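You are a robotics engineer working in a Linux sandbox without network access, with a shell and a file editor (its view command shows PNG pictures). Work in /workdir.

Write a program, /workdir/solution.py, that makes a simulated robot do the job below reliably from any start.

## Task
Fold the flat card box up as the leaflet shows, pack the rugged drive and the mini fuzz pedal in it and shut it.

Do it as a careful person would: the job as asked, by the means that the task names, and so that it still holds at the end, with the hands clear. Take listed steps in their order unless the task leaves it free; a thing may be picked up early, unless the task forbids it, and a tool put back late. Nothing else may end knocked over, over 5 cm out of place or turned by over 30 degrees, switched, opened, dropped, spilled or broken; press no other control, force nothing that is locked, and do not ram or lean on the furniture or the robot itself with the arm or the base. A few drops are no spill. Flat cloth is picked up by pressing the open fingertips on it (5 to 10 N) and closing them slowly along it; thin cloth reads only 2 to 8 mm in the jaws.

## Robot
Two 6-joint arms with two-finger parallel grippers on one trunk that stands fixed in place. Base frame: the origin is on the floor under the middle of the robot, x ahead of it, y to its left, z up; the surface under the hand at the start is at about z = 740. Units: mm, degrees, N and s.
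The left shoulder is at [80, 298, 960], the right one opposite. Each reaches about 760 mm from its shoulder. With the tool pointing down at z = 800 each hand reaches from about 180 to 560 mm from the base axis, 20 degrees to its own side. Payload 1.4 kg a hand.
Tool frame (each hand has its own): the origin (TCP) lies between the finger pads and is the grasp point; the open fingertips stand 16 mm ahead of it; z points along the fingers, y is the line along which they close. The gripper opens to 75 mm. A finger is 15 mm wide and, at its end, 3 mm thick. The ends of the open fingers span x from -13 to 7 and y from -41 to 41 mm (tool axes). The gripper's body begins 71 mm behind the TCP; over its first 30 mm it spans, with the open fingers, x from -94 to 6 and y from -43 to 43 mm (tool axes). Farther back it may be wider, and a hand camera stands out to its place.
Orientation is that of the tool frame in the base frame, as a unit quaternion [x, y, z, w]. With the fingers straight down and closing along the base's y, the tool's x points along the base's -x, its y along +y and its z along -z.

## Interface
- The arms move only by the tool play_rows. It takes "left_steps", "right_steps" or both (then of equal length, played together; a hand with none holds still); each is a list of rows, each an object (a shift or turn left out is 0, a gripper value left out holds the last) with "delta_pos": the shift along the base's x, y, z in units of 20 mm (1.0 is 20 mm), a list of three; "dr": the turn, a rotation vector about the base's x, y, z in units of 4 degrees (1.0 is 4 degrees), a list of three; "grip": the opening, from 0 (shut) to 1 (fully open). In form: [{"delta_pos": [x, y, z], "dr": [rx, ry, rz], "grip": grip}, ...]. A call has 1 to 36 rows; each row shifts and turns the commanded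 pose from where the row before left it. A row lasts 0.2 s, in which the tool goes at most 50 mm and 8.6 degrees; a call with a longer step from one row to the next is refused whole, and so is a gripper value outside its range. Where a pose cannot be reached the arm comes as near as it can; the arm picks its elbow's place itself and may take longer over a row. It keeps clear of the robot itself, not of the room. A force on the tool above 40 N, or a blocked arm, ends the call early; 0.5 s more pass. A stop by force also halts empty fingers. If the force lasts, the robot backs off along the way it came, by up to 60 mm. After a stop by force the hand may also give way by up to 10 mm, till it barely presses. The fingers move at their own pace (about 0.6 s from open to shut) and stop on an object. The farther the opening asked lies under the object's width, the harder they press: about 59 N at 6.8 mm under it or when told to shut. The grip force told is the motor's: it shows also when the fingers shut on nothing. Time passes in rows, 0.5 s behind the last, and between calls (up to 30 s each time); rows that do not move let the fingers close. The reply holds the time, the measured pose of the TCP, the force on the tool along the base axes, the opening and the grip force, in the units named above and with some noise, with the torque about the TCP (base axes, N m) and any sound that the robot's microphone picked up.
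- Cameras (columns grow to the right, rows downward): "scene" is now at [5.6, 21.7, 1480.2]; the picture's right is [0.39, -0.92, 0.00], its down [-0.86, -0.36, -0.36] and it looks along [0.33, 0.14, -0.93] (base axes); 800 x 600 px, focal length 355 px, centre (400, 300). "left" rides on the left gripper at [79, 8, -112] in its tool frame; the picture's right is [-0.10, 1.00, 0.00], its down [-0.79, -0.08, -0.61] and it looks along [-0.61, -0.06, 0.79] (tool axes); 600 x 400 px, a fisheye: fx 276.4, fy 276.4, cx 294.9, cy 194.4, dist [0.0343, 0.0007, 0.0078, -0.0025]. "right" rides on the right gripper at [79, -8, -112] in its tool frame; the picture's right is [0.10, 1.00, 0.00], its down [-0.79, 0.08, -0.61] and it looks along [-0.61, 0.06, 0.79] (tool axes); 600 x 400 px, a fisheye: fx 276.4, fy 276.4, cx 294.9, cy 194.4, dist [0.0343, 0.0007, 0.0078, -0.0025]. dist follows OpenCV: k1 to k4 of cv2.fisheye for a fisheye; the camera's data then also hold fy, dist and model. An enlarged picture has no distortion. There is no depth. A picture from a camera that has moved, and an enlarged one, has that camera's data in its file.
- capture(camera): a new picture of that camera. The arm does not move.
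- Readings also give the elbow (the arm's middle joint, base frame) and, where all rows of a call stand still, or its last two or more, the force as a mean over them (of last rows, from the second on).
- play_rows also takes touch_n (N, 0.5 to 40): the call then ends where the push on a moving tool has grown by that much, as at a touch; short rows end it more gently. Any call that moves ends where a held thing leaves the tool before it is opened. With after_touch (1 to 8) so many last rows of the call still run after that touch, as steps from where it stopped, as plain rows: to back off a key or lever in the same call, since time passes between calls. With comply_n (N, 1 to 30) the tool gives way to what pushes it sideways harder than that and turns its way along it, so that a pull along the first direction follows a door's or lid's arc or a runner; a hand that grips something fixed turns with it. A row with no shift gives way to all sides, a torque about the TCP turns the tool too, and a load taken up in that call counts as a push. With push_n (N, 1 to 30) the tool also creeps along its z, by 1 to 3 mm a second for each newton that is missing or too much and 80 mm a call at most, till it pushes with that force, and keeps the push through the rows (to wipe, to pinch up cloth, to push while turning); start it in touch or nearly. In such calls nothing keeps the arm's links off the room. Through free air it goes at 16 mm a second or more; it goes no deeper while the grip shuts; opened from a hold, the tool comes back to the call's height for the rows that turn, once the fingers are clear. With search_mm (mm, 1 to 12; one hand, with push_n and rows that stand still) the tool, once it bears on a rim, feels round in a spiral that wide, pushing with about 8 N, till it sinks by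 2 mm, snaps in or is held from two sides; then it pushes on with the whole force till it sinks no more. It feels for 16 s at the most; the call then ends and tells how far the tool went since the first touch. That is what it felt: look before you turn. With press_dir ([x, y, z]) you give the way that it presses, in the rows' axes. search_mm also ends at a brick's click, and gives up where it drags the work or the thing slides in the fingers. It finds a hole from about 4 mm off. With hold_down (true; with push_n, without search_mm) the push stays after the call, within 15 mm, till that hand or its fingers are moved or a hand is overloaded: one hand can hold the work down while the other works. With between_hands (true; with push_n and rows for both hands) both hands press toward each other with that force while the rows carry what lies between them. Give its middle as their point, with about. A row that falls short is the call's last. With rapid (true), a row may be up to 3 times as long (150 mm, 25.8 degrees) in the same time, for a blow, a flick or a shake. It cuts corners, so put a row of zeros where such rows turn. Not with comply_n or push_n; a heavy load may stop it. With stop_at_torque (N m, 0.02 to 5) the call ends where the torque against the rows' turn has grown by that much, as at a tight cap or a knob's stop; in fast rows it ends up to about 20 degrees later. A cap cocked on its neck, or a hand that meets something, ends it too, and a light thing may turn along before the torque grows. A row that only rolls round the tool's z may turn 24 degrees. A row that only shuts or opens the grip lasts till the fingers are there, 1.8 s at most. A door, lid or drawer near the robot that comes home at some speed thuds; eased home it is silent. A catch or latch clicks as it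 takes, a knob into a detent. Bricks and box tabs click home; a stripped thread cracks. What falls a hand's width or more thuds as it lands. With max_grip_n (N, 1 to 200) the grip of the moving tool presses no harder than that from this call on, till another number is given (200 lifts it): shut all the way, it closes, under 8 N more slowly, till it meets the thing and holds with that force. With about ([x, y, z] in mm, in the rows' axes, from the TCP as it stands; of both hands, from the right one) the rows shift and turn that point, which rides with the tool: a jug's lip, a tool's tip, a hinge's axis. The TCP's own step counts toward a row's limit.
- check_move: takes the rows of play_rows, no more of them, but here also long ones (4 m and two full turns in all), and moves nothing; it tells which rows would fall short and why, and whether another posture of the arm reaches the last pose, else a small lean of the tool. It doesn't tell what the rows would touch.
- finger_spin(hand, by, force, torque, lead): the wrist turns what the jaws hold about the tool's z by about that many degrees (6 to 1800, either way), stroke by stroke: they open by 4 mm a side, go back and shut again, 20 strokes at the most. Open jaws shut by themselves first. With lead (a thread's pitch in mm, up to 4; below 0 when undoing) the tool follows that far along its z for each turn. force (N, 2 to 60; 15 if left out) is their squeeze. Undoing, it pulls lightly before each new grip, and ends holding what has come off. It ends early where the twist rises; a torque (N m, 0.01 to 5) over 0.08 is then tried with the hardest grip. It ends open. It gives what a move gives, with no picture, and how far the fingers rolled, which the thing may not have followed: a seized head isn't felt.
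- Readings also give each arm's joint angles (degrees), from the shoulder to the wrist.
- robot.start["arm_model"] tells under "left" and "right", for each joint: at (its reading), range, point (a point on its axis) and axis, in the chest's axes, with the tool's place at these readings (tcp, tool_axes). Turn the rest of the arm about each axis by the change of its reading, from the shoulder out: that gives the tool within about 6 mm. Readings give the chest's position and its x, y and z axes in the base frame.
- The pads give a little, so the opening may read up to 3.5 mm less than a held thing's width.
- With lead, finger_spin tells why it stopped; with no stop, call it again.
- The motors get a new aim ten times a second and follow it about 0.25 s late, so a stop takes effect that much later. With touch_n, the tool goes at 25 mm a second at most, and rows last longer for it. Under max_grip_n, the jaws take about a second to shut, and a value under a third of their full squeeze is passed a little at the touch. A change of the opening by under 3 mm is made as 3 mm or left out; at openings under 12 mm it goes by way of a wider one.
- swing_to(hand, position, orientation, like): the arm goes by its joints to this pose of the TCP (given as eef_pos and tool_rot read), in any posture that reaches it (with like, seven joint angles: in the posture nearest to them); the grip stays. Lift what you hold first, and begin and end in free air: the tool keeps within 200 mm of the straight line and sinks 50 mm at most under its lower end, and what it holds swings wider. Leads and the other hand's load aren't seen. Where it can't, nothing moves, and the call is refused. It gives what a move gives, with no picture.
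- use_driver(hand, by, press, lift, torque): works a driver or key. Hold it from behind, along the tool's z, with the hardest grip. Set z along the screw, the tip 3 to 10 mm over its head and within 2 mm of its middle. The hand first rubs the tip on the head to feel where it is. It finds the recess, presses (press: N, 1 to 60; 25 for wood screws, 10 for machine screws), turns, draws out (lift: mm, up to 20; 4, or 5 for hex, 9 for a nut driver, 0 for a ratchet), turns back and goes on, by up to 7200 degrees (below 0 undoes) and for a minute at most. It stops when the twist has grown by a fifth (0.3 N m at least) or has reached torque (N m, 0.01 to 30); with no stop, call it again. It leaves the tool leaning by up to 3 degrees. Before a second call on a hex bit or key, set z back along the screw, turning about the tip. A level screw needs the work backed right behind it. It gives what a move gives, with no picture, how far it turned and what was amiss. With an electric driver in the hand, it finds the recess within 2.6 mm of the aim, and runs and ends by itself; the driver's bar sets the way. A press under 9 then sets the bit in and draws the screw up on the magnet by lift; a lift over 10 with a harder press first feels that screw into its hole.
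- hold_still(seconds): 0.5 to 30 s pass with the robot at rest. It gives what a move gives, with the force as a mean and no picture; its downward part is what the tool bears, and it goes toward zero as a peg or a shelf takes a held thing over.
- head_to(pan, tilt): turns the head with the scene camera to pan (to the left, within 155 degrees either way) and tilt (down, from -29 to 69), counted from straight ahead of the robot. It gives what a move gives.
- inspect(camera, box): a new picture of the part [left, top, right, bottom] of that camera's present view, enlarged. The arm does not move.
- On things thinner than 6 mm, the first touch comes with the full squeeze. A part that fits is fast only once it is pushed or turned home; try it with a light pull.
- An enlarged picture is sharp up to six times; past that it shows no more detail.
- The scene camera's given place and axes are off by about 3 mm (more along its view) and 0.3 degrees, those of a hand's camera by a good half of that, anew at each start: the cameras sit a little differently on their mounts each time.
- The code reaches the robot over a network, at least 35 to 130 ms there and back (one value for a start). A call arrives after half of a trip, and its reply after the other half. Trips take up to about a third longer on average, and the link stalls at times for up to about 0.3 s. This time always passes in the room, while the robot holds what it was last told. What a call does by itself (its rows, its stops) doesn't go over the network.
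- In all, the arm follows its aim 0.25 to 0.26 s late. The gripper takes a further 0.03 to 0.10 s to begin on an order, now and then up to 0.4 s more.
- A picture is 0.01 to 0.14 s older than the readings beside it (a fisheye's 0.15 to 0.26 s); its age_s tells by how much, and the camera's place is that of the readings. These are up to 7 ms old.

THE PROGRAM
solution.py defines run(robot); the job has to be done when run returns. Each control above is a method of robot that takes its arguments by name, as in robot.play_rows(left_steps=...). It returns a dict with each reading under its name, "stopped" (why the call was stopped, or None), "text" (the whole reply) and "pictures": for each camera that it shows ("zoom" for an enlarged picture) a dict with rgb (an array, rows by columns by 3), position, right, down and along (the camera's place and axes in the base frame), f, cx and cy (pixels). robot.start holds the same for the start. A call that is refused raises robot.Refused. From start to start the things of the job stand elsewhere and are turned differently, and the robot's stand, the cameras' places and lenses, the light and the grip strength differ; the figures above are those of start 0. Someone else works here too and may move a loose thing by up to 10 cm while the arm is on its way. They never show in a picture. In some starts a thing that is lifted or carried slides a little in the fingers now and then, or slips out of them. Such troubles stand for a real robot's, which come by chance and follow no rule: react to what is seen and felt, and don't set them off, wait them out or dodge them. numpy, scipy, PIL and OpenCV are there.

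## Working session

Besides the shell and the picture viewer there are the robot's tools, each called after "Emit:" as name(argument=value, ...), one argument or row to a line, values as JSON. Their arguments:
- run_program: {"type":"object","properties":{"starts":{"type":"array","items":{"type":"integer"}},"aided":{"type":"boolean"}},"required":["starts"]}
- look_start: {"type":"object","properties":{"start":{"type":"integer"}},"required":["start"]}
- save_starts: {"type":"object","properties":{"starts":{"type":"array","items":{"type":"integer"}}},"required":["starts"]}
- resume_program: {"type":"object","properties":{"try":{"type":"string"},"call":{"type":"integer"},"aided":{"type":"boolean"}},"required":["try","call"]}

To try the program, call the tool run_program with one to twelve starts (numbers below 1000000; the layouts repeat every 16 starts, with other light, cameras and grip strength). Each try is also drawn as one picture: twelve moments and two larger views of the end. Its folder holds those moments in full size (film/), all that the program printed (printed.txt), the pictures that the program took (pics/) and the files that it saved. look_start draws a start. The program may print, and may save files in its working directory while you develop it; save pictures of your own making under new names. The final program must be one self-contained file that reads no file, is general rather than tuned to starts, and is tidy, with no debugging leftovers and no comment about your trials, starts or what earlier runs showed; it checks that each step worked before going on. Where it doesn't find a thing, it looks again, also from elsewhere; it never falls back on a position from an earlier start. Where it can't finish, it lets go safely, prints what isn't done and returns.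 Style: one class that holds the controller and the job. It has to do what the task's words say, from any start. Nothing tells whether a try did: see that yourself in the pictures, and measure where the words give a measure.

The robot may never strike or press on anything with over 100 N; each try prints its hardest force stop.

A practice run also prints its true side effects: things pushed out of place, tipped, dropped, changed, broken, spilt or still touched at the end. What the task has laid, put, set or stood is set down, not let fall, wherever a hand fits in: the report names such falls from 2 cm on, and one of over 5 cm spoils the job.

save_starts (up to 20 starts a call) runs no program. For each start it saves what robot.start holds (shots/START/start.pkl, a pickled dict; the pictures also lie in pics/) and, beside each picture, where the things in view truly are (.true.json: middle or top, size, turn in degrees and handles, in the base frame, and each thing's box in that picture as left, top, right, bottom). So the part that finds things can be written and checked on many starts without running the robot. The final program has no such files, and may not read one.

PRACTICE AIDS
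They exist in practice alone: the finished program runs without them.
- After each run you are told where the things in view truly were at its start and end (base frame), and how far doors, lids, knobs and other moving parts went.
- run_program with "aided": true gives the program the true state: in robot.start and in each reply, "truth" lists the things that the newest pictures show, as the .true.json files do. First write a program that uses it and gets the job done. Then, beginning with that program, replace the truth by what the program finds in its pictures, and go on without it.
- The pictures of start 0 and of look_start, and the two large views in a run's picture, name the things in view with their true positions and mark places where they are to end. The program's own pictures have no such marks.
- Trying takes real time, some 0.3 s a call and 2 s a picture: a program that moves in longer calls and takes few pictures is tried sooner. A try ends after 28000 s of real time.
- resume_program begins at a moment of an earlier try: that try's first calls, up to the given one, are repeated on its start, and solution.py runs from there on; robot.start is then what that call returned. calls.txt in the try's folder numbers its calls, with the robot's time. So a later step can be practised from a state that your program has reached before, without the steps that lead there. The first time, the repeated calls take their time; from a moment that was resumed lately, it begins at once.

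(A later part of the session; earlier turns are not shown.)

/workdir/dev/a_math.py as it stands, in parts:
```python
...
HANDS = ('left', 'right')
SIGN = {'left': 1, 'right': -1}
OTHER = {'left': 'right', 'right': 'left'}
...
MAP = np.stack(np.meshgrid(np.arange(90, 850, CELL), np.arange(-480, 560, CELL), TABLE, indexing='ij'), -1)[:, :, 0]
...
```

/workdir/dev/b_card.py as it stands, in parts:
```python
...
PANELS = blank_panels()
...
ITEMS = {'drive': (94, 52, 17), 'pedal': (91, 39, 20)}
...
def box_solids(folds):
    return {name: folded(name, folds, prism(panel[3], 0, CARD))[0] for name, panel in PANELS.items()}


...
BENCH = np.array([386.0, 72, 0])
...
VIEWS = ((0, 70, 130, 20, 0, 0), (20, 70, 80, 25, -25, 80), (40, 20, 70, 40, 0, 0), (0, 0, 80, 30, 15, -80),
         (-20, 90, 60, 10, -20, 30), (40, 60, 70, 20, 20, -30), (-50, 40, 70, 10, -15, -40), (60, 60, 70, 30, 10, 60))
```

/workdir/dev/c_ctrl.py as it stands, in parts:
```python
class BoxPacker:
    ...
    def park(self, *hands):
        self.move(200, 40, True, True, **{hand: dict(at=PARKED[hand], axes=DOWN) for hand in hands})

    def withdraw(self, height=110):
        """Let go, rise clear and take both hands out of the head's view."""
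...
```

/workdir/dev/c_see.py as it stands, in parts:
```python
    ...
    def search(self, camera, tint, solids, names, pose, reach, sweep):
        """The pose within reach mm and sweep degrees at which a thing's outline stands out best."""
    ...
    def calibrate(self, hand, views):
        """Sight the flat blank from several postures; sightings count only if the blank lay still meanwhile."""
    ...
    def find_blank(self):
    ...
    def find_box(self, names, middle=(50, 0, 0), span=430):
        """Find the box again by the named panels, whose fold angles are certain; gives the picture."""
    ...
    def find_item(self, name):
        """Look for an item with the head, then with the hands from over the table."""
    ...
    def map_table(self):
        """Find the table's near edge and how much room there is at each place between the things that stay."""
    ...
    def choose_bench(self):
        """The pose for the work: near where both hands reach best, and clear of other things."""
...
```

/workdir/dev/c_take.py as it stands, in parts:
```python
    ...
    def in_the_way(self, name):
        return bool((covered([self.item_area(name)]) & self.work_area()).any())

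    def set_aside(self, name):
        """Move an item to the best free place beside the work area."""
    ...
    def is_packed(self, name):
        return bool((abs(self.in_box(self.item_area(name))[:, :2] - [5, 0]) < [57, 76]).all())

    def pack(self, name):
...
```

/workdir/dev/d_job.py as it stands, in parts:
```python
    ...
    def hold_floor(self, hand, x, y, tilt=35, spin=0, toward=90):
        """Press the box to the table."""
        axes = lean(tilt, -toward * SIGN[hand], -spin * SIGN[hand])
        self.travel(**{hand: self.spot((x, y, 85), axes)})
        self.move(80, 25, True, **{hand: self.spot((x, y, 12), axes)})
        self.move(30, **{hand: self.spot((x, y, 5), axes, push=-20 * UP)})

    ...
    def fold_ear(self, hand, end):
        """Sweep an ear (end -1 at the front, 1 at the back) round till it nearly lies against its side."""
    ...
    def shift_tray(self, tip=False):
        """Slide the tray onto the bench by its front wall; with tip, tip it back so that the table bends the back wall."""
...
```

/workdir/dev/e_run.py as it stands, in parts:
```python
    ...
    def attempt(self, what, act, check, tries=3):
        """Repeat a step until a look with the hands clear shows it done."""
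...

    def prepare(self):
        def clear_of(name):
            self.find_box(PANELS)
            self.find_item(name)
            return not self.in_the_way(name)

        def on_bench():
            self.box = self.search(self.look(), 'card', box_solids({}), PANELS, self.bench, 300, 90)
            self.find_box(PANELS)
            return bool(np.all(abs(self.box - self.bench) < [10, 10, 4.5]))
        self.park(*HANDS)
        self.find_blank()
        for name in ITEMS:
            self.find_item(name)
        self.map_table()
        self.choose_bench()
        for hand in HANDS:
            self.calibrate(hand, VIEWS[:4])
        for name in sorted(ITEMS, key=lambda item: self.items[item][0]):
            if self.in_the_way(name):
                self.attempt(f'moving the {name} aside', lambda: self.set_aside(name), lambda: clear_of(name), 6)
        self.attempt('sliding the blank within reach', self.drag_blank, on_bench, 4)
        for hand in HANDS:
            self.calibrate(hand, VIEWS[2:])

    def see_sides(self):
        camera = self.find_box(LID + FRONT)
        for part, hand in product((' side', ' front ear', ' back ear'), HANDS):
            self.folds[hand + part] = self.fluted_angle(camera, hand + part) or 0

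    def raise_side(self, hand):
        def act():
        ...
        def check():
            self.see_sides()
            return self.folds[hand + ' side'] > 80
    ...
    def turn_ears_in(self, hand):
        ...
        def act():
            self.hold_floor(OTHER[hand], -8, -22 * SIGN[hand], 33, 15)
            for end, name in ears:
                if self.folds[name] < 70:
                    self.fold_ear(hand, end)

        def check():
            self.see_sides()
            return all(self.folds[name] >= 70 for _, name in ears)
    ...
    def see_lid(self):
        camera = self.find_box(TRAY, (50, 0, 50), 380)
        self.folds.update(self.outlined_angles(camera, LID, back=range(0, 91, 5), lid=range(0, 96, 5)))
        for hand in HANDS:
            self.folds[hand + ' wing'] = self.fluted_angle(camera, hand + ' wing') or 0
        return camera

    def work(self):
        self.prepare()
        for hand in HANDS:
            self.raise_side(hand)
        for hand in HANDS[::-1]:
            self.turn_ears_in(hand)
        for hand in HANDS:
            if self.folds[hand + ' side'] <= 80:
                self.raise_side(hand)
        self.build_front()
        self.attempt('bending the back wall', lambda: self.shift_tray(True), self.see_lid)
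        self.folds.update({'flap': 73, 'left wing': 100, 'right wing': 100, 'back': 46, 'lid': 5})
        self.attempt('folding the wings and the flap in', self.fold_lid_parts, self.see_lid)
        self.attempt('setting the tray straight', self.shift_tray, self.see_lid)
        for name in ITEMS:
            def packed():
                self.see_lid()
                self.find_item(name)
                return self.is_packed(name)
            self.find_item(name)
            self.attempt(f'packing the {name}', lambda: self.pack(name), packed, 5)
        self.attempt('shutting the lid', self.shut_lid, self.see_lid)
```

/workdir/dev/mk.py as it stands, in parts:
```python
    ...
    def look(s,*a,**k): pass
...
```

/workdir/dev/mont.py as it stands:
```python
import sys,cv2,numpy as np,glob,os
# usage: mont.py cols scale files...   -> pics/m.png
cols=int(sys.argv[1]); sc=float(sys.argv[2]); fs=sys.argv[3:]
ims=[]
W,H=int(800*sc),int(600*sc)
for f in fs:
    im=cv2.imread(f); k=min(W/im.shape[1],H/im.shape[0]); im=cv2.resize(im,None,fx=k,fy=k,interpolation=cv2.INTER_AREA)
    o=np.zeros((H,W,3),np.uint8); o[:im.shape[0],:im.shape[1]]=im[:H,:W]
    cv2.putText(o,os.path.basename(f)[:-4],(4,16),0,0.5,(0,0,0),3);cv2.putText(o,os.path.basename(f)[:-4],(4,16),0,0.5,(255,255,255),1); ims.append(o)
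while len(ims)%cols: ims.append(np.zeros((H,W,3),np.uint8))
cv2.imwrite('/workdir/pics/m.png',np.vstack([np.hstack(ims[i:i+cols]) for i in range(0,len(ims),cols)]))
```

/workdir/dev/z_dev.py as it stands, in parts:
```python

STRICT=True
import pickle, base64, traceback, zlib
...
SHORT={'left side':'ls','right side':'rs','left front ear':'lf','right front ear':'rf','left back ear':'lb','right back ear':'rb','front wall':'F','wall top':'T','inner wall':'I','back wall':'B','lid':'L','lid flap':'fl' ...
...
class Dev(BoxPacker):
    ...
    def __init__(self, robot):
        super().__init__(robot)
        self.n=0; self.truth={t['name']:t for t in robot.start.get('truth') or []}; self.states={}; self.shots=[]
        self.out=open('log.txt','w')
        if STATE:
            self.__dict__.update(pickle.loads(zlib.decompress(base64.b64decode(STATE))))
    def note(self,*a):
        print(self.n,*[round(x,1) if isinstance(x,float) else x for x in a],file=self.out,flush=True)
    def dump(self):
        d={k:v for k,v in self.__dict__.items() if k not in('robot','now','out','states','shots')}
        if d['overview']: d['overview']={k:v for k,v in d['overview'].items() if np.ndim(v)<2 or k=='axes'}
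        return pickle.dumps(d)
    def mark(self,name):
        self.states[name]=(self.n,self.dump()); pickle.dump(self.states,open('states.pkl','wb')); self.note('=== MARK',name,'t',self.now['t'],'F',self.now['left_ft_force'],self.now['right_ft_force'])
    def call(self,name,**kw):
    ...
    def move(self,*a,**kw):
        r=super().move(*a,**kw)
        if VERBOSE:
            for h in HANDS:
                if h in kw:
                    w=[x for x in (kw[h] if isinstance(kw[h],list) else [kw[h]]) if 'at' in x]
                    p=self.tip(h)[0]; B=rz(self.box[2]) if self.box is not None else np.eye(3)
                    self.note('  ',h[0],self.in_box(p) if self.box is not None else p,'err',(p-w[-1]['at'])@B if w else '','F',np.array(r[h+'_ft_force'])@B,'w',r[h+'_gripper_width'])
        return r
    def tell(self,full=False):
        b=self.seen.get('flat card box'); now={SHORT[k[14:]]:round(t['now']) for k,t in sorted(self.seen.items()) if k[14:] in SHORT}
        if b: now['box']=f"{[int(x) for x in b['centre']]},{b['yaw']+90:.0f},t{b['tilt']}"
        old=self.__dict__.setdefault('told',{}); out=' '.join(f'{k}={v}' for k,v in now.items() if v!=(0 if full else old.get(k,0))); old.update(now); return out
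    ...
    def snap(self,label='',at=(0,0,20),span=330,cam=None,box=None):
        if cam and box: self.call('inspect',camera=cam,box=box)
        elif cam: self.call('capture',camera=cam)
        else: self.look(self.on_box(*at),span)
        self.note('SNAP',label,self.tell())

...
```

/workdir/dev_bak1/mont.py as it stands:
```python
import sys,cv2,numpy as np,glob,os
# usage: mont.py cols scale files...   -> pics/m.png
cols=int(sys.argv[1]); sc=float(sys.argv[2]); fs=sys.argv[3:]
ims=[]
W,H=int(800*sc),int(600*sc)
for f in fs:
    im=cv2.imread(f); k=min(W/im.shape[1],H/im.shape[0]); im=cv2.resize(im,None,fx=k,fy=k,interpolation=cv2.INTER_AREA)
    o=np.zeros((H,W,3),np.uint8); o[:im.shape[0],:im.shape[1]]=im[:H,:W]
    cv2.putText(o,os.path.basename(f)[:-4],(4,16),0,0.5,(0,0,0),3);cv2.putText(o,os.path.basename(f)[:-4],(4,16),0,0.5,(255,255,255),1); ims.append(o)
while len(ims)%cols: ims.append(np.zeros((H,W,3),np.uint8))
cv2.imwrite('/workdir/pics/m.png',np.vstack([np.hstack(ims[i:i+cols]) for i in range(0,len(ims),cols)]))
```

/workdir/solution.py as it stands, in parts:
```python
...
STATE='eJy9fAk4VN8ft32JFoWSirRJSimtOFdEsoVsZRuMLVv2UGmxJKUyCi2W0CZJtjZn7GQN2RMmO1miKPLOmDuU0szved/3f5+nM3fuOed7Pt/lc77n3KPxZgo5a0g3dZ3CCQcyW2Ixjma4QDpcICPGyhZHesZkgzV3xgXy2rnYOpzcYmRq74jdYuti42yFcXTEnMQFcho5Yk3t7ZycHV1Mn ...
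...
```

```bash
cd /workdir && cat dev/show.sh dev/data.py dev/v1.py; ls runs | tail -3; ls runs/081*; head -c 1200 shots/3/pics/000_scene.true.json
```

```text
#!/bin/bash
# show.sh [n pictures] [cols] [scale] [start]: log after the first mark + montage of the last n pictures
cd /workdir; d=$(ls -d runs/*${4:+_start$4} | tail -1); echo $d $(date +%H:%M); grep -Ev " sight |${X:-zzzz}" $d/log.txt | tail -${L:-70}
python3 dev/mont.py ${2:-3} ${3:-0.6} $(ls $d/pics/*.png | tail -${1:-6})
# dataset helper: exec after the sources
import pickle,glob,json,os
from PIL import Image
np.set_printoptions(precision=1, suppress=True, linewidth=220)
NAME={'front wall':'front','wall top':'top','inner wall':'inner','back wall':'back','lid flap':'flap','left lid wing':'left wing','right lid wing':'right wing'}
def load_cam(f):
    c=json.load(open(f[:-3]+'json')); c['rgb']=np.array(Image.open(f).convert('RGB')); return c
def shots(run):
    d=glob.glob(f'/workdir/runs/{run}*')[0]; S=pickle.load(open(d+'/shots.pkl','rb'))
    fs=[f for f in sorted(glob.glob(d+'/pics/*.png'),key=lambda f:int(os.path.basename(f).split('_')[0]))][-len(S):]
    for s,f in zip(S,fs):
        s['file']=f; s['st']=pickle.loads(s['state']); T=s['st']['truth']
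        s['folds']={NAME.get(k[14:],k[14:]):t['now'] for k,t in T.items() if 'now' in t and k.startswith('flat card box')}
        t=T['flat card box']; s['box']=np.array([*t['centre'][:2],t['yaw']+90])+s['st'].get('off',0)
    return S
def shot(run,num): return [s for s in shots(run) if os.path.basename(s['file']).startswith(f'{num}_')][0]
import sys,time
exec(''.join(open(f'/workdir/dev/{f}.py').read() for f in 'a_math b_card c_ctrl c_see data'.split()))
d=BoxPacker.__new__(BoxPacker)
for s in map(int,sys.argv[1:]):
    st=pickle.load(open(f'/workdir/shots/{s}/start.pkl','rb')); c=d.picture(st,'scene')
    T=json.load(open(f'/workdir/shots/{s}/pics/000_scene.true.json')); T={t['name']:t for t in (T if isinstance(T,list) else T['things'])}
    out=[s]
    t0=time.time()
    for n,k in (('flat card box','card'),('rugged drive','drive'),('mini fuzz pedal','pedal')):
        S=box_solids({}) if k=='card' else item_solids(k)
        p=d.search(c,k,S,S,np.array([430,0 if k!='card' else 100,0.]),380,180 if k=='card' else 90)
        p,sh,_=d.locate(c,k,S,S,p,30,9)
        if n in T: e=p-[*T[n]['centre'][:2],T[n]['yaw']+90]; e[2]=wrap(e[2],360 if k=='card' else 180); e0=e*[1,1,0] if k=='card' else e0; out+=[k[0],(e-e0).round().astype(int) if k!='card' else int(abs(e).max()),round(sh,2)]
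        else: out+=[k[0],'hidden',round(sh,2)]
    print(*out)
print(time.time()-t0)
079_start13
080_start13
081_start13
calls.txt
film
film.png
log.txt
pics
printed.txt
shots.pkl
solution.py
states.pkl
{"time_s": 0.0, "things": [{"name": "flat card box", "centre": [489.0, 223.0, 741.0], "size": [183.0, 133.0, 3.0], "yaw": -85.0, "tilt": 0, "foot_top_z": [740.0, 743.0], "box": [330, 253, 410, 309]}, {"name": "rugged drive", "centre": [552.0, -7.0, 749.0], "size": [54.0, 96.0, 18.0], "yaw": 88.0, "tilt": 0, "foot_top_z": [740.0, 758.0], "box": [451, 258, 481, 297]}, {"name": "flat card box inside", "top": [490.0, 223.0, 743.0], "size": [156.0, 96.0], "yaw": -85.0}, {"name": "mini fuzz pedal", "centre": [410.0, 9.0, 756.0], "size": [40.0, 92.0, 33.0], "yaw": -86.0, "tilt": 0, "foot_top_z": [740.0, 773.0], "box": [436, 305, 460, 348]}, {"name": "flat card box inner wall", "centre": [352.0, 212.0, 741.0], "handles": [[339.0, 211.0, 741.0]], "moves": "turns", "axis": [-0.08, 1.0, 0.0], "pivot": [373.0, 213.0, 741.0], "now": 0.0, "shut_open": [90.0, 0.0], "box": [314, 314, 394, 344]}, {"name": "flat card box wall top", "centre": [376.0, 214.0, 741.0], "moves": "turns", "axis": [-0.08, 1.0, 0.0], "pivot": [379.0, 214.0, 741.0], "now": -0.0, "shut_open": [90.0, 0.0], "box": [318, 311, 395, 327]}, {"name": "flat card box front wall", "centre": [401.0, 216.0, 741.0], "moves": "turns", "axis
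```

```bash
cd /workdir && python3 - <<'E'
import re
p='dev/z_dev.py'; s=open(p).read()
s=s.replace("STRICT=True","STRICT=False")
s=s.replace("self.out=open('log.txt','w')","self.out=open('log.txt','w'); self.seen={}; self.done=[]")
s=s.replace("""        if d['overview']:""","""        if d['room'] is not None: d['room']=np.uint8(np.clip(d['room'],0,80)) if full else None
        if d['overview']:""").replace("def dump(self):","def dump(self,full=False):").replace("(self.n,self.dump())","(self.n,self.dump(True))")
s=s.replace("base64.b64decode(STATE))))\n","base64.b64decode(STATE))))\n            if self.room is not None: self.room=np.float32(self.room)\n")
s=s.replace("        r=super().move(*a,**kw)\n","        super().move(*a,**kw); r=self.now\n").replace("self.note('  ',h[0],","self.note('  mv',sys._getframe(1).f_code.co_name,h[0],")
s=s.replace("import pickle,","import sys, pickle,")
s=s.replace("    def tell(self","""    def attempt(self,what,act,check,*a):
        def act2():
            self.k=getattr(self,'k',0)+1; self.mark(f'a{self.k}'); self.note('TRY',what)
            try: act()
            except RuntimeError as e: self.note('TROUBLE',[(f.name,f.lineno) for f in traceback.extract_tb(e.__traceback__)][1:],repr(e)); self.snap('trouble'); raise
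        def check2():
            ok=check(); self.note('CHECK',what,ok if not isinstance(ok,dict) else 'pic',self.versus()); return ok
        return super().attempt(what,act2,check2,*a)
    def versus(self):
        N={'front wall':'front','wall top':'top','inner wall':'inner','back wall':'back','lid flap':'flap','left lid wing':'left wing','right lid wing':'right wing'}
        out=[]
        for k,v in SHORT.items():
            t=self.truth.get('flat card box '+k); e=self.folds[N.get(k,k)]
            if t and (abs(t['now'])>2 or e): out.append(f"{v}={t['now']:.0f}/{e:.0f}")
        b=self.truth.get('flat card box')
        if b and self.box is not None: out.append(f"box {self.box} err {self.box-[*b['centre'][:2],b['yaw']+90]} t{b['tilt']}")
        return ' '.join(out)
    def job(self,until=None):
        for stage in self.stages():
            n=stage.__name__
            if n in self.done: continue
            self.mark(n)
            if n==until: return
            stage(); self.done.append(n)
    def tell(self""")
s=s.replace("self.note('=== MARK',name,'t',self.now['t'],'F',self.now['left_ft_force'],self.now['right_ft_force'])","self.note('=== MARK',name,'t',self.now['t'])")
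open(p,'w').write(s)
p='dev/e_run.py'; s=open(p).read()
a=s.index("    def prepare(self):"); b=s.index("    def see_sides")
s=s[:a]+'''    def survey(self):
        self.park(*HANDS)
        self.find_blank()
        for name in ITEMS:
            self.find_item(name)
        self.map_table()
        self.choose_bench()
        for hand in HANDS:
            self.calibrate(hand, VIEWS[:4])

    def make_room(self):
        def clear_of(name):
            self.find_box(PANELS)
            self.find_item(name)
            return not self.in_the_way(name)

        def on_bench():
            self.box = self.search(self.look(), 'card', box_solids({}), PANELS, self.bench, 300, 90)
            self.find_box(PANELS)
            return bool(np.all(abs(self.box - self.bench) < [10, 10, 4.5]))
        for name in sorted(ITEMS, key=lambda item: self.items[item][0]):
            if self.in_the_way(name):
                self.attempt(f'moving the {name} aside', lambda: self.set_aside(name), lambda: clear_of(name), 6)
        self.attempt('sliding the blank within reach', self.drag_blank, on_bench, 4)
        for hand in HANDS:
            self.calibrate(hand, VIEWS[2:])

'''+s[b:]
a=s.index("    def work(self):")
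s=s[:a]+'''    def build_sides(self):
        for hand in HANDS:
            self.raise_side(hand)

    def build_ears(self):
        for hand in HANDS[::-1]:
            self.turn_ears_in(hand)
        for hand in HANDS:
            if self.folds[hand + ' side'] <= 80:
                self.raise_side(hand)

    def build_lid(self):
        self.attempt('bending the back wall', lambda: self.shift_tray(True), self.see_lid)
        self.folds.update({'flap': 73, 'left wing': 100, 'right wing': 100, 'back': 46, 'lid': 5})
        self.attempt('folding the wings and the flap in', self.fold_lid_parts, self.see_lid)
        self.attempt('setting the tray straight', self.shift_tray, self.see_lid)

    def fill(self):
        for name in ITEMS:
            def packed():
                self.see_lid()
                self.find_item(name)
                return self.is_packed(name)
            self.find_item(name)
            self.attempt(f'packing the {name}', lambda: self.pack(name), packed, 5)

    def close(self):
        self.attempt('shutting the lid', self.shut_lid, self.see_lid)

    def stages(self):
        return (self.survey, self.make_room, self.build_sides, self.build_ears, self.build_front, self.build_lid,
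                self.fill, self.close)
'''
open(p,'w').write(s)
E
cat > dev/e1.py <<'E'
def experiment(d):
    d.job('build_sides')
E
cat > dev/dryall.py <<'E'
def experiment(d):
  for bench in ([386,72,0],[376,62,-4],[396,82,4],[376,82,4],[396,62,-4],[376,82,-4],[376,62,4]):
    d.bench=BENCH.copy(); d.room=np.full(MAP.shape[:2],80.); d.edge=200; print(bench)
    for f,a in [('pry',('left',(0,135),-90,0,18)),('pry',('right',(0,-135),90,0,18)),('fold_side',('left',)),('fold_side',('right',)),('nudge_side',('left',)),('nudge_side',('right',)),
      ('ears',('left',)),('ears',('right',)),('pry',('left',(-157.7,10),0,-90,34,13)),('raise_front',()),('lock_front',()),('shift_tray',(True,)),('fold_lid_parts',()),('shut_lid',())]:
        d.box=np.array(bench,float); d.folds.update(back=46,lid=5); d.park(*HANDS)
        try:
            if f=='ears':
                d.hold_floor(OTHER[a[0]], -8, -22 * SIGN[a[0]], 33, 15); d.fold_ear(a[0],SIGN[a[0]]); d.fold_ear(a[0],-SIGN[a[0]])
            else: getattr(d,f)(*a)
            d.withdraw()
        except RuntimeError as e: print('  ',f,a,e)
E
python3 dev/mk.py dev/dryall.py
```

```text
[386, 72, 0]
[376, 62, -4]
[396, 82, 4]
DRY reach right ('crease_flap', 1214) [ 34.  60.  19.  81.  60. -53.] [476.  52. 961.]
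DRY reach right ('crease_flap', 1215) [ 34.  57.  26.  77.  60. -53.] [476.  52. 955.]
[376, 82, 4]
[396, 62, -4]
[376, 82, -4]
[376, 62, 4]
```

```bash
cd /workdir && NODRY=1 python3 dev/mk.py dev/e1.py && cat > dev/logs.sh <<'E'
#!/bin/bash
# logs.sh N : the last N runs' logs without move traces
cd /workdir; for d in $(ls -d runs/* | tail -${1:-1}); do echo "## $d"; grep -Ev " mv |MARK|SNAP|${X:-zzzz}" $d/log.txt | grep -E "${G:-.}" | cut -c1-${W:-230} | tail -${L:-40}; done; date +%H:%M
E
chmod +x dev/logs.sh
```

```text
(no output)
```

Emit:
run_program(
  starts=[13,0,3],
  aided=true,
)

```text
start 13: the program ran to its end; ended at 188 s after 106 calls; force stops 0; side effects: none; picture: runs/083_start13/film.png
truly, at the start (base frame, mm): flat card box middle [332.0, 72.0, 741.0], turned -71.0 degrees; rugged drive middle [481.0, -154.0, 749.0], turned -56.0 degrees; flat card box inside top [333.0, 72.0, 743.0], turned -71.0 degrees; mini fuzz pedal middle [343.0, -172.0, 756.0], turned 107.0 degrees; flat card box left side middle [296.0, 179.0, 741.0], turned to 0.0 degrees (shut 90.0, open 0.0); flat card box back wall middle [415.0, 100.0, 741.0], turned to -0.0 degrees (shut 90.0, open 0.0); flat card box front wall middle [248.0, 43.0, 741.0], turned to -0.0 degrees (shut 90.0, open 0.0); flat card box left back ear middle [379.0, 207.0, 741.0], turned to 0.0 degrees (shut 90.0, open 0.0); flat card box left front ear middle [210.0, 150.0, 741.0], turned to -0.0 degrees (shut 90.0, open 0.0); flat card box wall top middle [225.0, 35.0, 741.0], turned to -0.0 degrees (shut 90.0, open 0.0); flat card box inner wall middle [202.0, 27.0, 741.0], turned to -0.0 degrees (shut 90.0, open 0.0); flat card box right side middle [368.0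, -36.0, 741.0], turned to 0.0 degrees (shut 90.0, open 0.0); flat card box lid middle [494.0, 126.0, 741.0], turned to -0.0 degrees (shut 90.0, open 0.0); flat card box right back ear middle [451.0, -7.0, 741.0], turned to 0.0 degrees (shut 90.0, open 0.0); flat card box right front ear middle [283.0, -64.0, 741.0], turned to 0.0 degrees (shut 90.0, open 0.0); flat card box left lid wing middle [464.0, 225.0, 741.0], turned to 0.0 degrees (shut 90.0, open 0.0)
truly, at the end (base frame, mm): flat card box middle [378.0, 69.0, 742.0], turned -87.0 degrees; rugged drive middle [481.0, -154.0, 749.0], turned -56.0 degrees; flat card box inside top [380.0, 69.0, 743.0], turned -87.0 degrees; mini fuzz pedal middle [343.0, -172.0, 756.0], turned 107.0 degrees; cleaner bottle cap middle [241.0, -420.0, 748.0], turned 90.0 degrees; folded teal t-shirt middle [365.0, 457.0, 771.0], turned -89.0 degrees; duster middle [386.0, -344.0, 756.0], its own corners [[372.0, -228.0, 742.0], [313.0, -317.0, 741.0], [302.0, -437.0, 741.0], [453.0, -351.0, 741.0]], 29% lying open; folded teal t-shirt middle [373.0, 462.0, 750.0], turned -91.0 degrees; flat card box left front ear middle [282.0, 177.0, 742.0], turned to 0.2 degrees (shut 90.0, open 0.0); head cleaner bottle middle [495.0, -435.0, 780.0], turned -90.0 degrees; swab tube middle [500.0, -315.0, 780.0], turned -90.0 degrees; flat card box left side middle [372.0, 182.0, 741.0], turned to -0.0 degrees (shut 90.0, open 0.0); dust brush middle [500.0, -255.0, 776.0], turned -90.0 degrees; caddy middle [364.0, -600.0, 766.0], turned -90.0 degrees; flat card box left back ear middle [459.0, 187.0, 742.0], turned to 0.2 degrees (shut 90.0, open 0.0); splicing tape roll middle [550.0, -370.0, 746.0], turned -90.0 degrees
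truly, parts that move: flat card box left side turns from 90 (shut) to 0 (open) degrees: 0 at the start, 0 to 0 on the way, -0 at the end; flat card box back wall turns from 90 (shut) to 0 (open) degrees: -0 at the start, -0 to -0 on the way, 0 at the end; flat card box front wall turns from 90 (shut) to 0 (open) degrees: -0 at the start, -0 to 0.1 on the way, 0.1 at the end; flat card box left back ear turns from 90 (shut) to 0 (open) degrees: 0 at the start, 0 to 0.2 on the way, 0.2 at the end; flat card box left front ear turns from 90 (shut) to 0 (open) degrees: -0 at the start, -0 to 0.2 on the way, 0.2 at the end; flat card box wall top turns from 90 (shut) to 0 (open) degrees: -0 at the start, -0 to -0 on the way, -0 at the end; flat card box inner wall turns from 90 (shut) to 0 (open) degrees: -0 at the start, -0 to -0 on the way, -0 at the end; flat card box right side turns from 90 (shut) to 0 (open) degrees: 0 at the start, 0 to 0 on the way, -0 at the end

start 0: the program ran to its end; ended at 226 s after 122 calls; force stops 0; side effects: none; picture: runs/083_start0/film.png
truly, at the start (base frame, mm): flat card box middle [375.0, 165.0, 741.0], turned -29.0 degrees; rugged drive middle [485.0, -73.0, 749.0], turned -58.0 degrees; flat card box inside top [376.0, 167.0, 743.0], turned -29.0 degrees; mini fuzz pedal middle [333.0, -60.0, 756.0], turned -179.0 degrees; cleaner bottle cap middle [241.0, -320.0, 748.0], turned 90.0 degrees; caddy middle [364.0, -500.0, 766.0], turned -90.0 degrees; flat card box left back ear middle [318.0, 296.0, 741.0], turned to 0.0 degrees (shut 90.0, open 0.0); flat card box left side middle [276.0, 220.0, 741.0], turned to 0.0 degrees (shut 90.0, open 0.0); flat card box back wall middle [417.0,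 243.0, 741.0], turned to -0.0 degrees (shut 90.0, open 0.0); flat card box left lid wing middle [368.0, 367.0, 741.0], turned to 0.0 degrees (shut 90.0, open 0.0); duster middle [386.0, -244.0, 756.0], its own corners [[372.0, -128.0, 742.0], [313.0, -217.0, 741.0], [302.0, -337.0, 741.0], [454.0, -250.0, 741.0]], 29% lying open; head cleaner bottle middle [495.0, -335.0, 780.0], turned -90.0 degrees; flat card box lid middle [457.0, 316.0, 741.0], turned to 0.0 degrees (shut 90.0, open 0.0); flat card box left front ear middle [232.0, 140.0, 741.0], turned to -0.0 degrees (shut 90.0, open 0.0); flat card box front wall middle [333.0, 88.0, 741.0], turned to -0.0 degrees (shut 90.0, open 0.0); flat card box lid flap middle [495.0, 385.0, 741.0], turned to 0.0 degrees (shut 90.0, open 0.0)
truly, at the end (base frame, mm): flat card box middle [389.0, 67.0, 741.0], turned -84.0 degrees; rugged drive middle [273.0, 355.0, 749.0], turned -44.0 degrees; flat card box inside top [391.0, 67.0, 743.0], turned -84.0 degrees; mini fuzz pedal middle [247.0, -183.0, 756.0], turned -177.0 degrees; cleaner bottle cap middle [241.0, -320.0, 748.0], turned 90.0 degrees; folded teal t-shirt middle [364.0, 557.0, 771.0], turned -89.0 degrees; duster middle [386.0, -244.0, 755.0], its own corners [[372.0, -128.0, 742.0], [313.0, -217.0, 741.0], [302.0, -337.0, 741.0], [454.0, -250.0, 741.0]], 29% lying open; caddy middle [364.0, -500.0, 766.0], turned -90.0 degrees; folded teal t-shirt middle [373.0, 562.0, 750.0], turned -91.0 degrees; flat card box left front ear middle [288.0, 169.0, 742.0], turned to 0.6 degrees (shut 90.0, open 0.0); head cleaner bottle middle [495.0, -335.0, 780.0], turned -90.0 degrees; flat card box left side middle [377.0, 179.0, 741.0], turned to -0.0 degrees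 (shut 90.0, open 0.0); swab tube middle [500.0, -215.0, 780.0], turned -90.0 degrees; flat card box left back ear middle [464.0, 188.0, 742.0], turned to 0.8 degrees (shut 90.0, open 0.0); dust brush middle [500.0, -155.0, 776.0], turned -90.0 degrees; splicing tape roll middle [550.0, -270.0, 746.0], turned -90.0 degrees
truly, parts that move: flat card box left back ear turns from 90 (shut) to 0 (open) degrees: 0 at the start, 0 to 0.8 on the way, 0.8 at the end; flat card box left side turns from 90 (shut) to 0 (open) degrees: 0 at the start, 0 to 0 on the way, -0 at the end; flat card box back wall turns from 90 (shut) to 0 (open) degrees: -0 at the start, -0 to -0 on the way, 0 at the end; flat card box left lid wing turns from 90 (shut) to 0 (open) degrees: 0 at the start, 0 to 0 on the way, 0 at the end; flat card box lid turns from 90 (shut) to 0 (open) degrees: 0 at the start, 0 to 0 on the way, -0 at the end; flat card box left front ear turns from 90 (shut) to 0 (open) degrees: -0 at the start, -0 to 0.6 on the way, 0.6 at the end; flat card box front wall turns from 90 (shut) to 0 (open) degrees: -0 at the start, -0 to 0.1 on the way, 0 at the end; flat card box lid flap turns from 90 (shut) to 0 (open) degrees: 0 at the start, 0 to 0 on the way, 0 at the end
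EXC

start 3: the program ran to its end; ended at 257 s after 143 calls; force stops 0; side effects: none; picture: runs/083_start3/film.png
truly, at the start (base frame, mm): flat card box middle [489.0, 223.0, 741.0], turned -85.0 degrees; rugged drive middle [552.0, -7.0, 749.0], turned 88.0 degrees; flat card box inside top [490.0, 223.0, 743.0], turned -85.0 degrees; mini fuzz pedal middle [410.0, 9.0, 756.0], turned -86.0 degrees; flat card box inner wall middle [352.0, 212.0, 741.0], turned to 0.0 degrees (shut 90.0, open 0.0); flat card box wall top middle [376.0, 214.0, 741.0], turned to -0.0 degrees (shut 90.0, open 0.0); flat card box front wall middle [401.0, 216.0, 741.0], turned to -0.0 degrees (shut 90.0, open 0.0); flat card box left front ear middle [390.0, 328.0, 741.0], turned to -0.0 degrees (shut 90.0, open 0.0); caddy middle [464.0, -450.0, 766.0], turned -90.0 degrees; cleaner bottle cap middle [341.0, -270.0, 748.0], turned 90.0 degrees; flat card box right front ear middle [408.0, 103.0, 741.0], turned to -0.0 degrees (shut 90.0, open 0.0); cracked roller middle [425.0, -650.0, 747.0], turned -90.0 degrees; flat card box left side middle [480.0, 336.0, 741.0], turned to 0.0 degrees (shut 90.0, open 0.0); flat card box right side middle [498.0, 110.0, 741.0], turned to 0.0 degrees (shut 90.0, open 0.0); cover nut middle [510.0, -742.0, 844.0], turned -90.0 degrees; head cleaner bottle middle [595.0, -285.0, 780.0], turned -90.0 degrees
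truly, at the end (base frame, mm): flat card box middle [386.0, 75.0, 742.0], turned -91.0 degrees; rugged drive middle [514.0, 415.0, 749.0], turned 105.0 degrees; flat card box inside top [387.0, 75.0, 743.0], turned -91.0 degrees; mini fuzz pedal middle [329.0, -194.0, 756.0], turned -69.0 degrees; cleaner bottle cap middle [341.0, -270.0, 748.0], turned 90.0 degrees; flat card box left front ear middle [296.0, 189.0, 742.0], turned to 0.3 degrees (shut 90.0, open 0.0); flat card box left side middle [387.0, 188.0, 741.0], turned to 0.0 degrees (shut 90.0, open 0.0); caddy middle [464.0, -450.0, 766.0], turned -90.0 degrees; duster middle [486.0, -194.0, 756.0], its own corners [[472.0, -78.0, 742.0], [413.0, -167.0, 741.0], [402.0, -287.0, 741.0], [553.0, -201.0, 741.0]], 29% lying open; flat card box left back ear middle [474.0, 187.0, 742.0], turned to 0.2 degrees (shut 90.0, open 0.0); folded teal t-shirt middle [465.0, 607.0, 771.0], turned -89.0 degrees; flat card box inner wall middle [248.0, 76.0, 742.0], turned to -0.0 degrees (shut 90.0, open 0.0); flat card box wall top middle [272.0, 76.0, 742.0], turned to -0.0 degrees (shut 90.0, open 0.0); flat card box front wall middle [297.0, 76.0, 742.0], turned to 0.1 degrees (shut 90.0, open 0.0); cracked roller middle [425.0, -650.0, 747.0], turned -90.0 degrees; folded teal t-shirt middle [473.0, 612.0, 750.0], turned -91.0 degrees
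truly, parts that move: flat card box inner wall turns from 90 (shut) to 0 (open) degrees: 0 at the start, 0 to 0 on the way, -0 at the end; flat card box wall top turns from 90 (shut) to 0 (open) degrees: -0 at the start, -0 to -0 on the way, -0 at the end; flat card box front wall turns from 90 (shut) to 0 (open) degrees: -0 at the start, -0 to 0.1 on the way, 0.1 at the end; flat card box left front ear turns from 90 (shut) to 0 (open) degrees: -0 at the start, -0 to 0.3 on the way, 0.3 at the end; flat card box right front ear turns from 90 (shut) to 0 (open) degrees: -0 at the start, -0 to 0.9 on the way, 0.9 at the end; flat card box left side turns from 90 (shut) to 0 (open) degrees: 0 at the start, 0 to 0 on the way, 0 at the end; flat card box right side turns from 90 (shut) to 0 (open) degrees: 0 at the start, -0.1 to 0 on the way, -0 at the end; flat card box left back ear turns from 90 (shut) to 0 (open) degrees: 0 at the start, 0 to 0.2 on the way, 0.2 at the end
```

```bash
cd /workdir && dev/logs.sh 3
```

```text
## runs/083_start0
6 item drive [480.5 -71.   32. ] 1.0
8 item pedal [331.1 -57.7 -89.2] 0.7
23 box [371.3 167.6  61.4] 1.0
37 box [371.3 167.6  61.4] 1.0
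37 TRY moving the pedal aside
37 aside pedal 42.9 right [331.1 -57.7  90.8] 12 [ 246.  -180.    92.8]
40 item pedal [328.2 -59.   91.1] 0.6
55 box [371.3 167.6  61.4] 1.0
57 item pedal [ 244.6 -181.3   92.9] 0.5
57 CHECK moving the pedal aside True box [371.3 167.6  61.4] err [-3.7  2.6  0.4] t0
57 TRY moving the drive aside
63 box [371.3 167.6  61.4] 1.0
65 item drive [400.7 -75.8  32.1] 1.0
65 CHECK moving the drive aside False box [371.3 167.6  61.4] err [-3.7  2.6  0.4] t0
65 TRY moving the drive aside
65 aside drive 40.7 left [400.7 -75.8  32.1] 12 [270.  360.   45.9]
68 item drive [406.3 -74.9  32.3] 0.5
83 box [371.3 167.6  61.4] 1.0
85 item drive [269.1 355.8  46. ] 0.7
85 CHECK moving the drive aside True box [371.3 167.6  61.4] err [-3.7  2.6  0.4] t0
85 TRY sliding the blank within reach
95 box [387.7  69.9  13.9] 1.0
95 CHECK sliding the blank within reach False box [387.7  69.9  13.9] err [-3.3  2.9 -0.1] t0
95 TRY sliding the blank within reach
104 box [386.9  68.9   8.7] 1.0
104 CHECK sliding the blank within reach False box [386.9  68.9   8.7] err [-3.1  2.9 -0.3] t0
104 TRY sliding the blank within reach
113 box [386.1  69.1   6.7] 1.0
113 CHECK sliding the blank within reach False box [386.1  69.1   6.7] err [-3.9  2.1 -0.3] t0
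113 TRY sliding the blank within reach
122 box [385.8  69.2   6.1] 1.0
122 CHECK sliding the blank within reach False box [385.8  69.2   6.1] err [-3.2  2.2  0.1] t0
122 EXC [('experiment', 1551), ('job', 1523), ('make_room', 1336), ('attempt', 1507), ('attempt', 1311)] RuntimeError('it did not work')
## runs/083_start13
6 item drive [ 482.9 -154.2   34.3] 0.9
8 item pedal [ 348.1 -173.1   17.4] 0.5
10 item pedal [ 348.1 -173.1   17.4] 0.5
25 box [332.5  70.9  19.2] 0.8
39 box [332.5  70.9  19.2] 0.9
39 TRY sliding the blank within reach
48 box [373.6  65.5   6.4] 1.0
48 CHECK sliding the blank within reach False box [373.6  65.5   6.4] err [ 0.6 -0.5  0.4] t0
48 TRY sliding the blank within reach
57 box [376.7  67.5   4.9] 1.0
57 CHECK sliding the blank within reach False box [376.7  67.5   4.9] err [ 0.7 -0.5  0.9] t0
57 TRY sliding the blank within reach
66 box [379.4  69.    3.7] 1.0
66 CHECK sliding the blank within reach True box [379.4  69.    3.7] err [ 1.4 -0.   0.7] t0
86 box [379.4  69.    3.7] 1.0
106 box [379.4  69.    3.7] 1.0
## runs/083_start3
6 item drive [551.   -6.4  -2.2] 0.5
8 item pedal [413.8  11.2   3.5] 0.9
23 box [491.9 225.    4.2] 1.0
37 box [491.9 225.    4.3] 1.0
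37 TRY moving the pedal aside
37 aside pedal 11.0 right [413.8  11.2   3.5] 12 [ 330.  -192.    21.8]
40 item pedal [411.5  10.5   3.6] 0.8
55 box [491.9 225.    4.3] 1.0
57 item pedal [ 330.2 -191.5   20.8] 0.5
59 item pedal [ 330.3 -191.5   20.8] 0.5
59 CHECK moving the pedal aside True box [491.9 225.    4.3] err [ 2.9  2.  -0.7] t0
59 TRY moving the drive aside
59 aside drive 52.4 left [551.   -6.4  -2.2] 28 [522.  420.   14.6]
62 item drive [556.9  -6.   -2.3] 0.5
82 box [491.9 225.    4.3] 1.0
84 item drive [518.  415.5  15.4] 1.0
84 CHECK moving the drive aside True box [491.9 225.    4.3] err [ 2.9  2.  -0.7] t0
84 TRY sliding the blank within reach
94 box [398.6  90.7   0.9] 0.9
94 CHECK sliding the blank within reach False box [398.6  90.7   0.9] err [ 1.6  2.7 -0.1] t0
94 TRY sliding the blank within reach
103 box [387.   77.4  -1. ] 0.9
103 CHECK sliding the blank within reach True box [387.   77.4  -1. ] err [1.  2.4 0. ] t0
123 box [387.   77.4  -1. ] 0.9
143 box [387.   77.5  -1. ] 0.9
08:15
```

```bash
cd /workdir && for d in runs/083*; do ls --time-style=full-iso -l $d/pics | sed -n '2p;$p' | cut -c30-; done; ls runs/083_start3/pics/*.png | xargs -n1 basename | tr '\n' ' '; head -12 runs/083_start3/calls.txt; cat dev/mont.py
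```

```text
72 1970-01-01 00:00:00.000000000 +0000 000_left.json
05 1970-01-01 00:00:00.000000000 +0000 146_zoom.png
73 1970-01-01 00:00:00.000000000 +0000 000_left.json
94 1970-01-01 00:00:00.000000000 +0000 129_zoom.png
74 1970-01-01 00:00:00.000000000 +0000 000_left.json
14 1970-01-01 00:00:00.000000000 +0000 171_zoom.png
000_left.png 000_right.png 000_scene.png 003_scene.png 004_zoom.png 005_scene.png 006_zoom.png 007_scene.png 008_zoom.png 009_zoom.png 013_left.png 016_left.png 020_left.png 024_left.png 027_zoom.png 031_right.png 035_right.png 038_right.png 042_right.png 045_zoom.png 049_right.png 068_zoom.png 069_scene.png 070_zoom.png 071_scene.png 072_zoom.png 076_left.png 100_zoom.png 101_scene.png 102_zoom.png 114_scene.png 115_zoom.png 125_scene.png 126_zoom.png 129_left.png 133_left.png 136_left.png 139_left.png 143_left.png 146_left.png 149_zoom.png 152_right.png 155_right.png 159_right.png 162_right.png 165_right.png 169_right.png 171_zoom.png 1 2.1 s play_rows
2 3.3 s head_to
3 3.5 s capture
4 5.5 s inspect
5 5.8 s capture
6 6.6 s inspect
7 7.5 s capture
8 8.3 s inspect
9 9.1 s inspect
10 12.2 s play_rows
11 13.4 s hold_still
12 13.6 s capture
import sys,cv2,numpy as np,glob,os
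# usage: mont.py cols scale files...   -> pics/m.png
cols=int(sys.argv[1]); sc=float(sys.argv[2]); fs=sys.argv[3:]
ims=[]
W,H=int(800*sc),int(600*sc)
for f in fs:
    im=cv2.imread(f); k=min(W/im.shape[1],H/im.shape[0]); im=cv2.resize(im,None,fx=k,fy=k,interpolation=cv2.INTER_AREA)
    o=np.zeros((H,W,3),np.uint8); o[:im.shape[0],:im.shape[1]]=im[:H,:W]
    cv2.putText(o,os.path.basename(f)[:-4],(4,16),0,0.5,(0,0,0),3);cv2.putText(o,os.path.basename(f)[:-4],(4,16),0,0.5,(255,255,255),1); ims.append(o)
while len(ims)%cols: ims.append(np.zeros((H,W,3),np.uint8))
cv2.imwrite('/workdir/pics/m.png',np.vstack([np.hstack(ims[i:i+cols]) for i in range(0,len(ims),cols)]))
```

```bash
cd /workdir && a=runs/083_start3/pics; b=runs/083_start13/pics; python3 dev/mont.py 3 0.6 $a/006_zoom.png $a/070_zoom.png $a/076_left.png $a/049_right.png $b/008_zoom.png $a/125_scene.png
```

```text
(no output)
```

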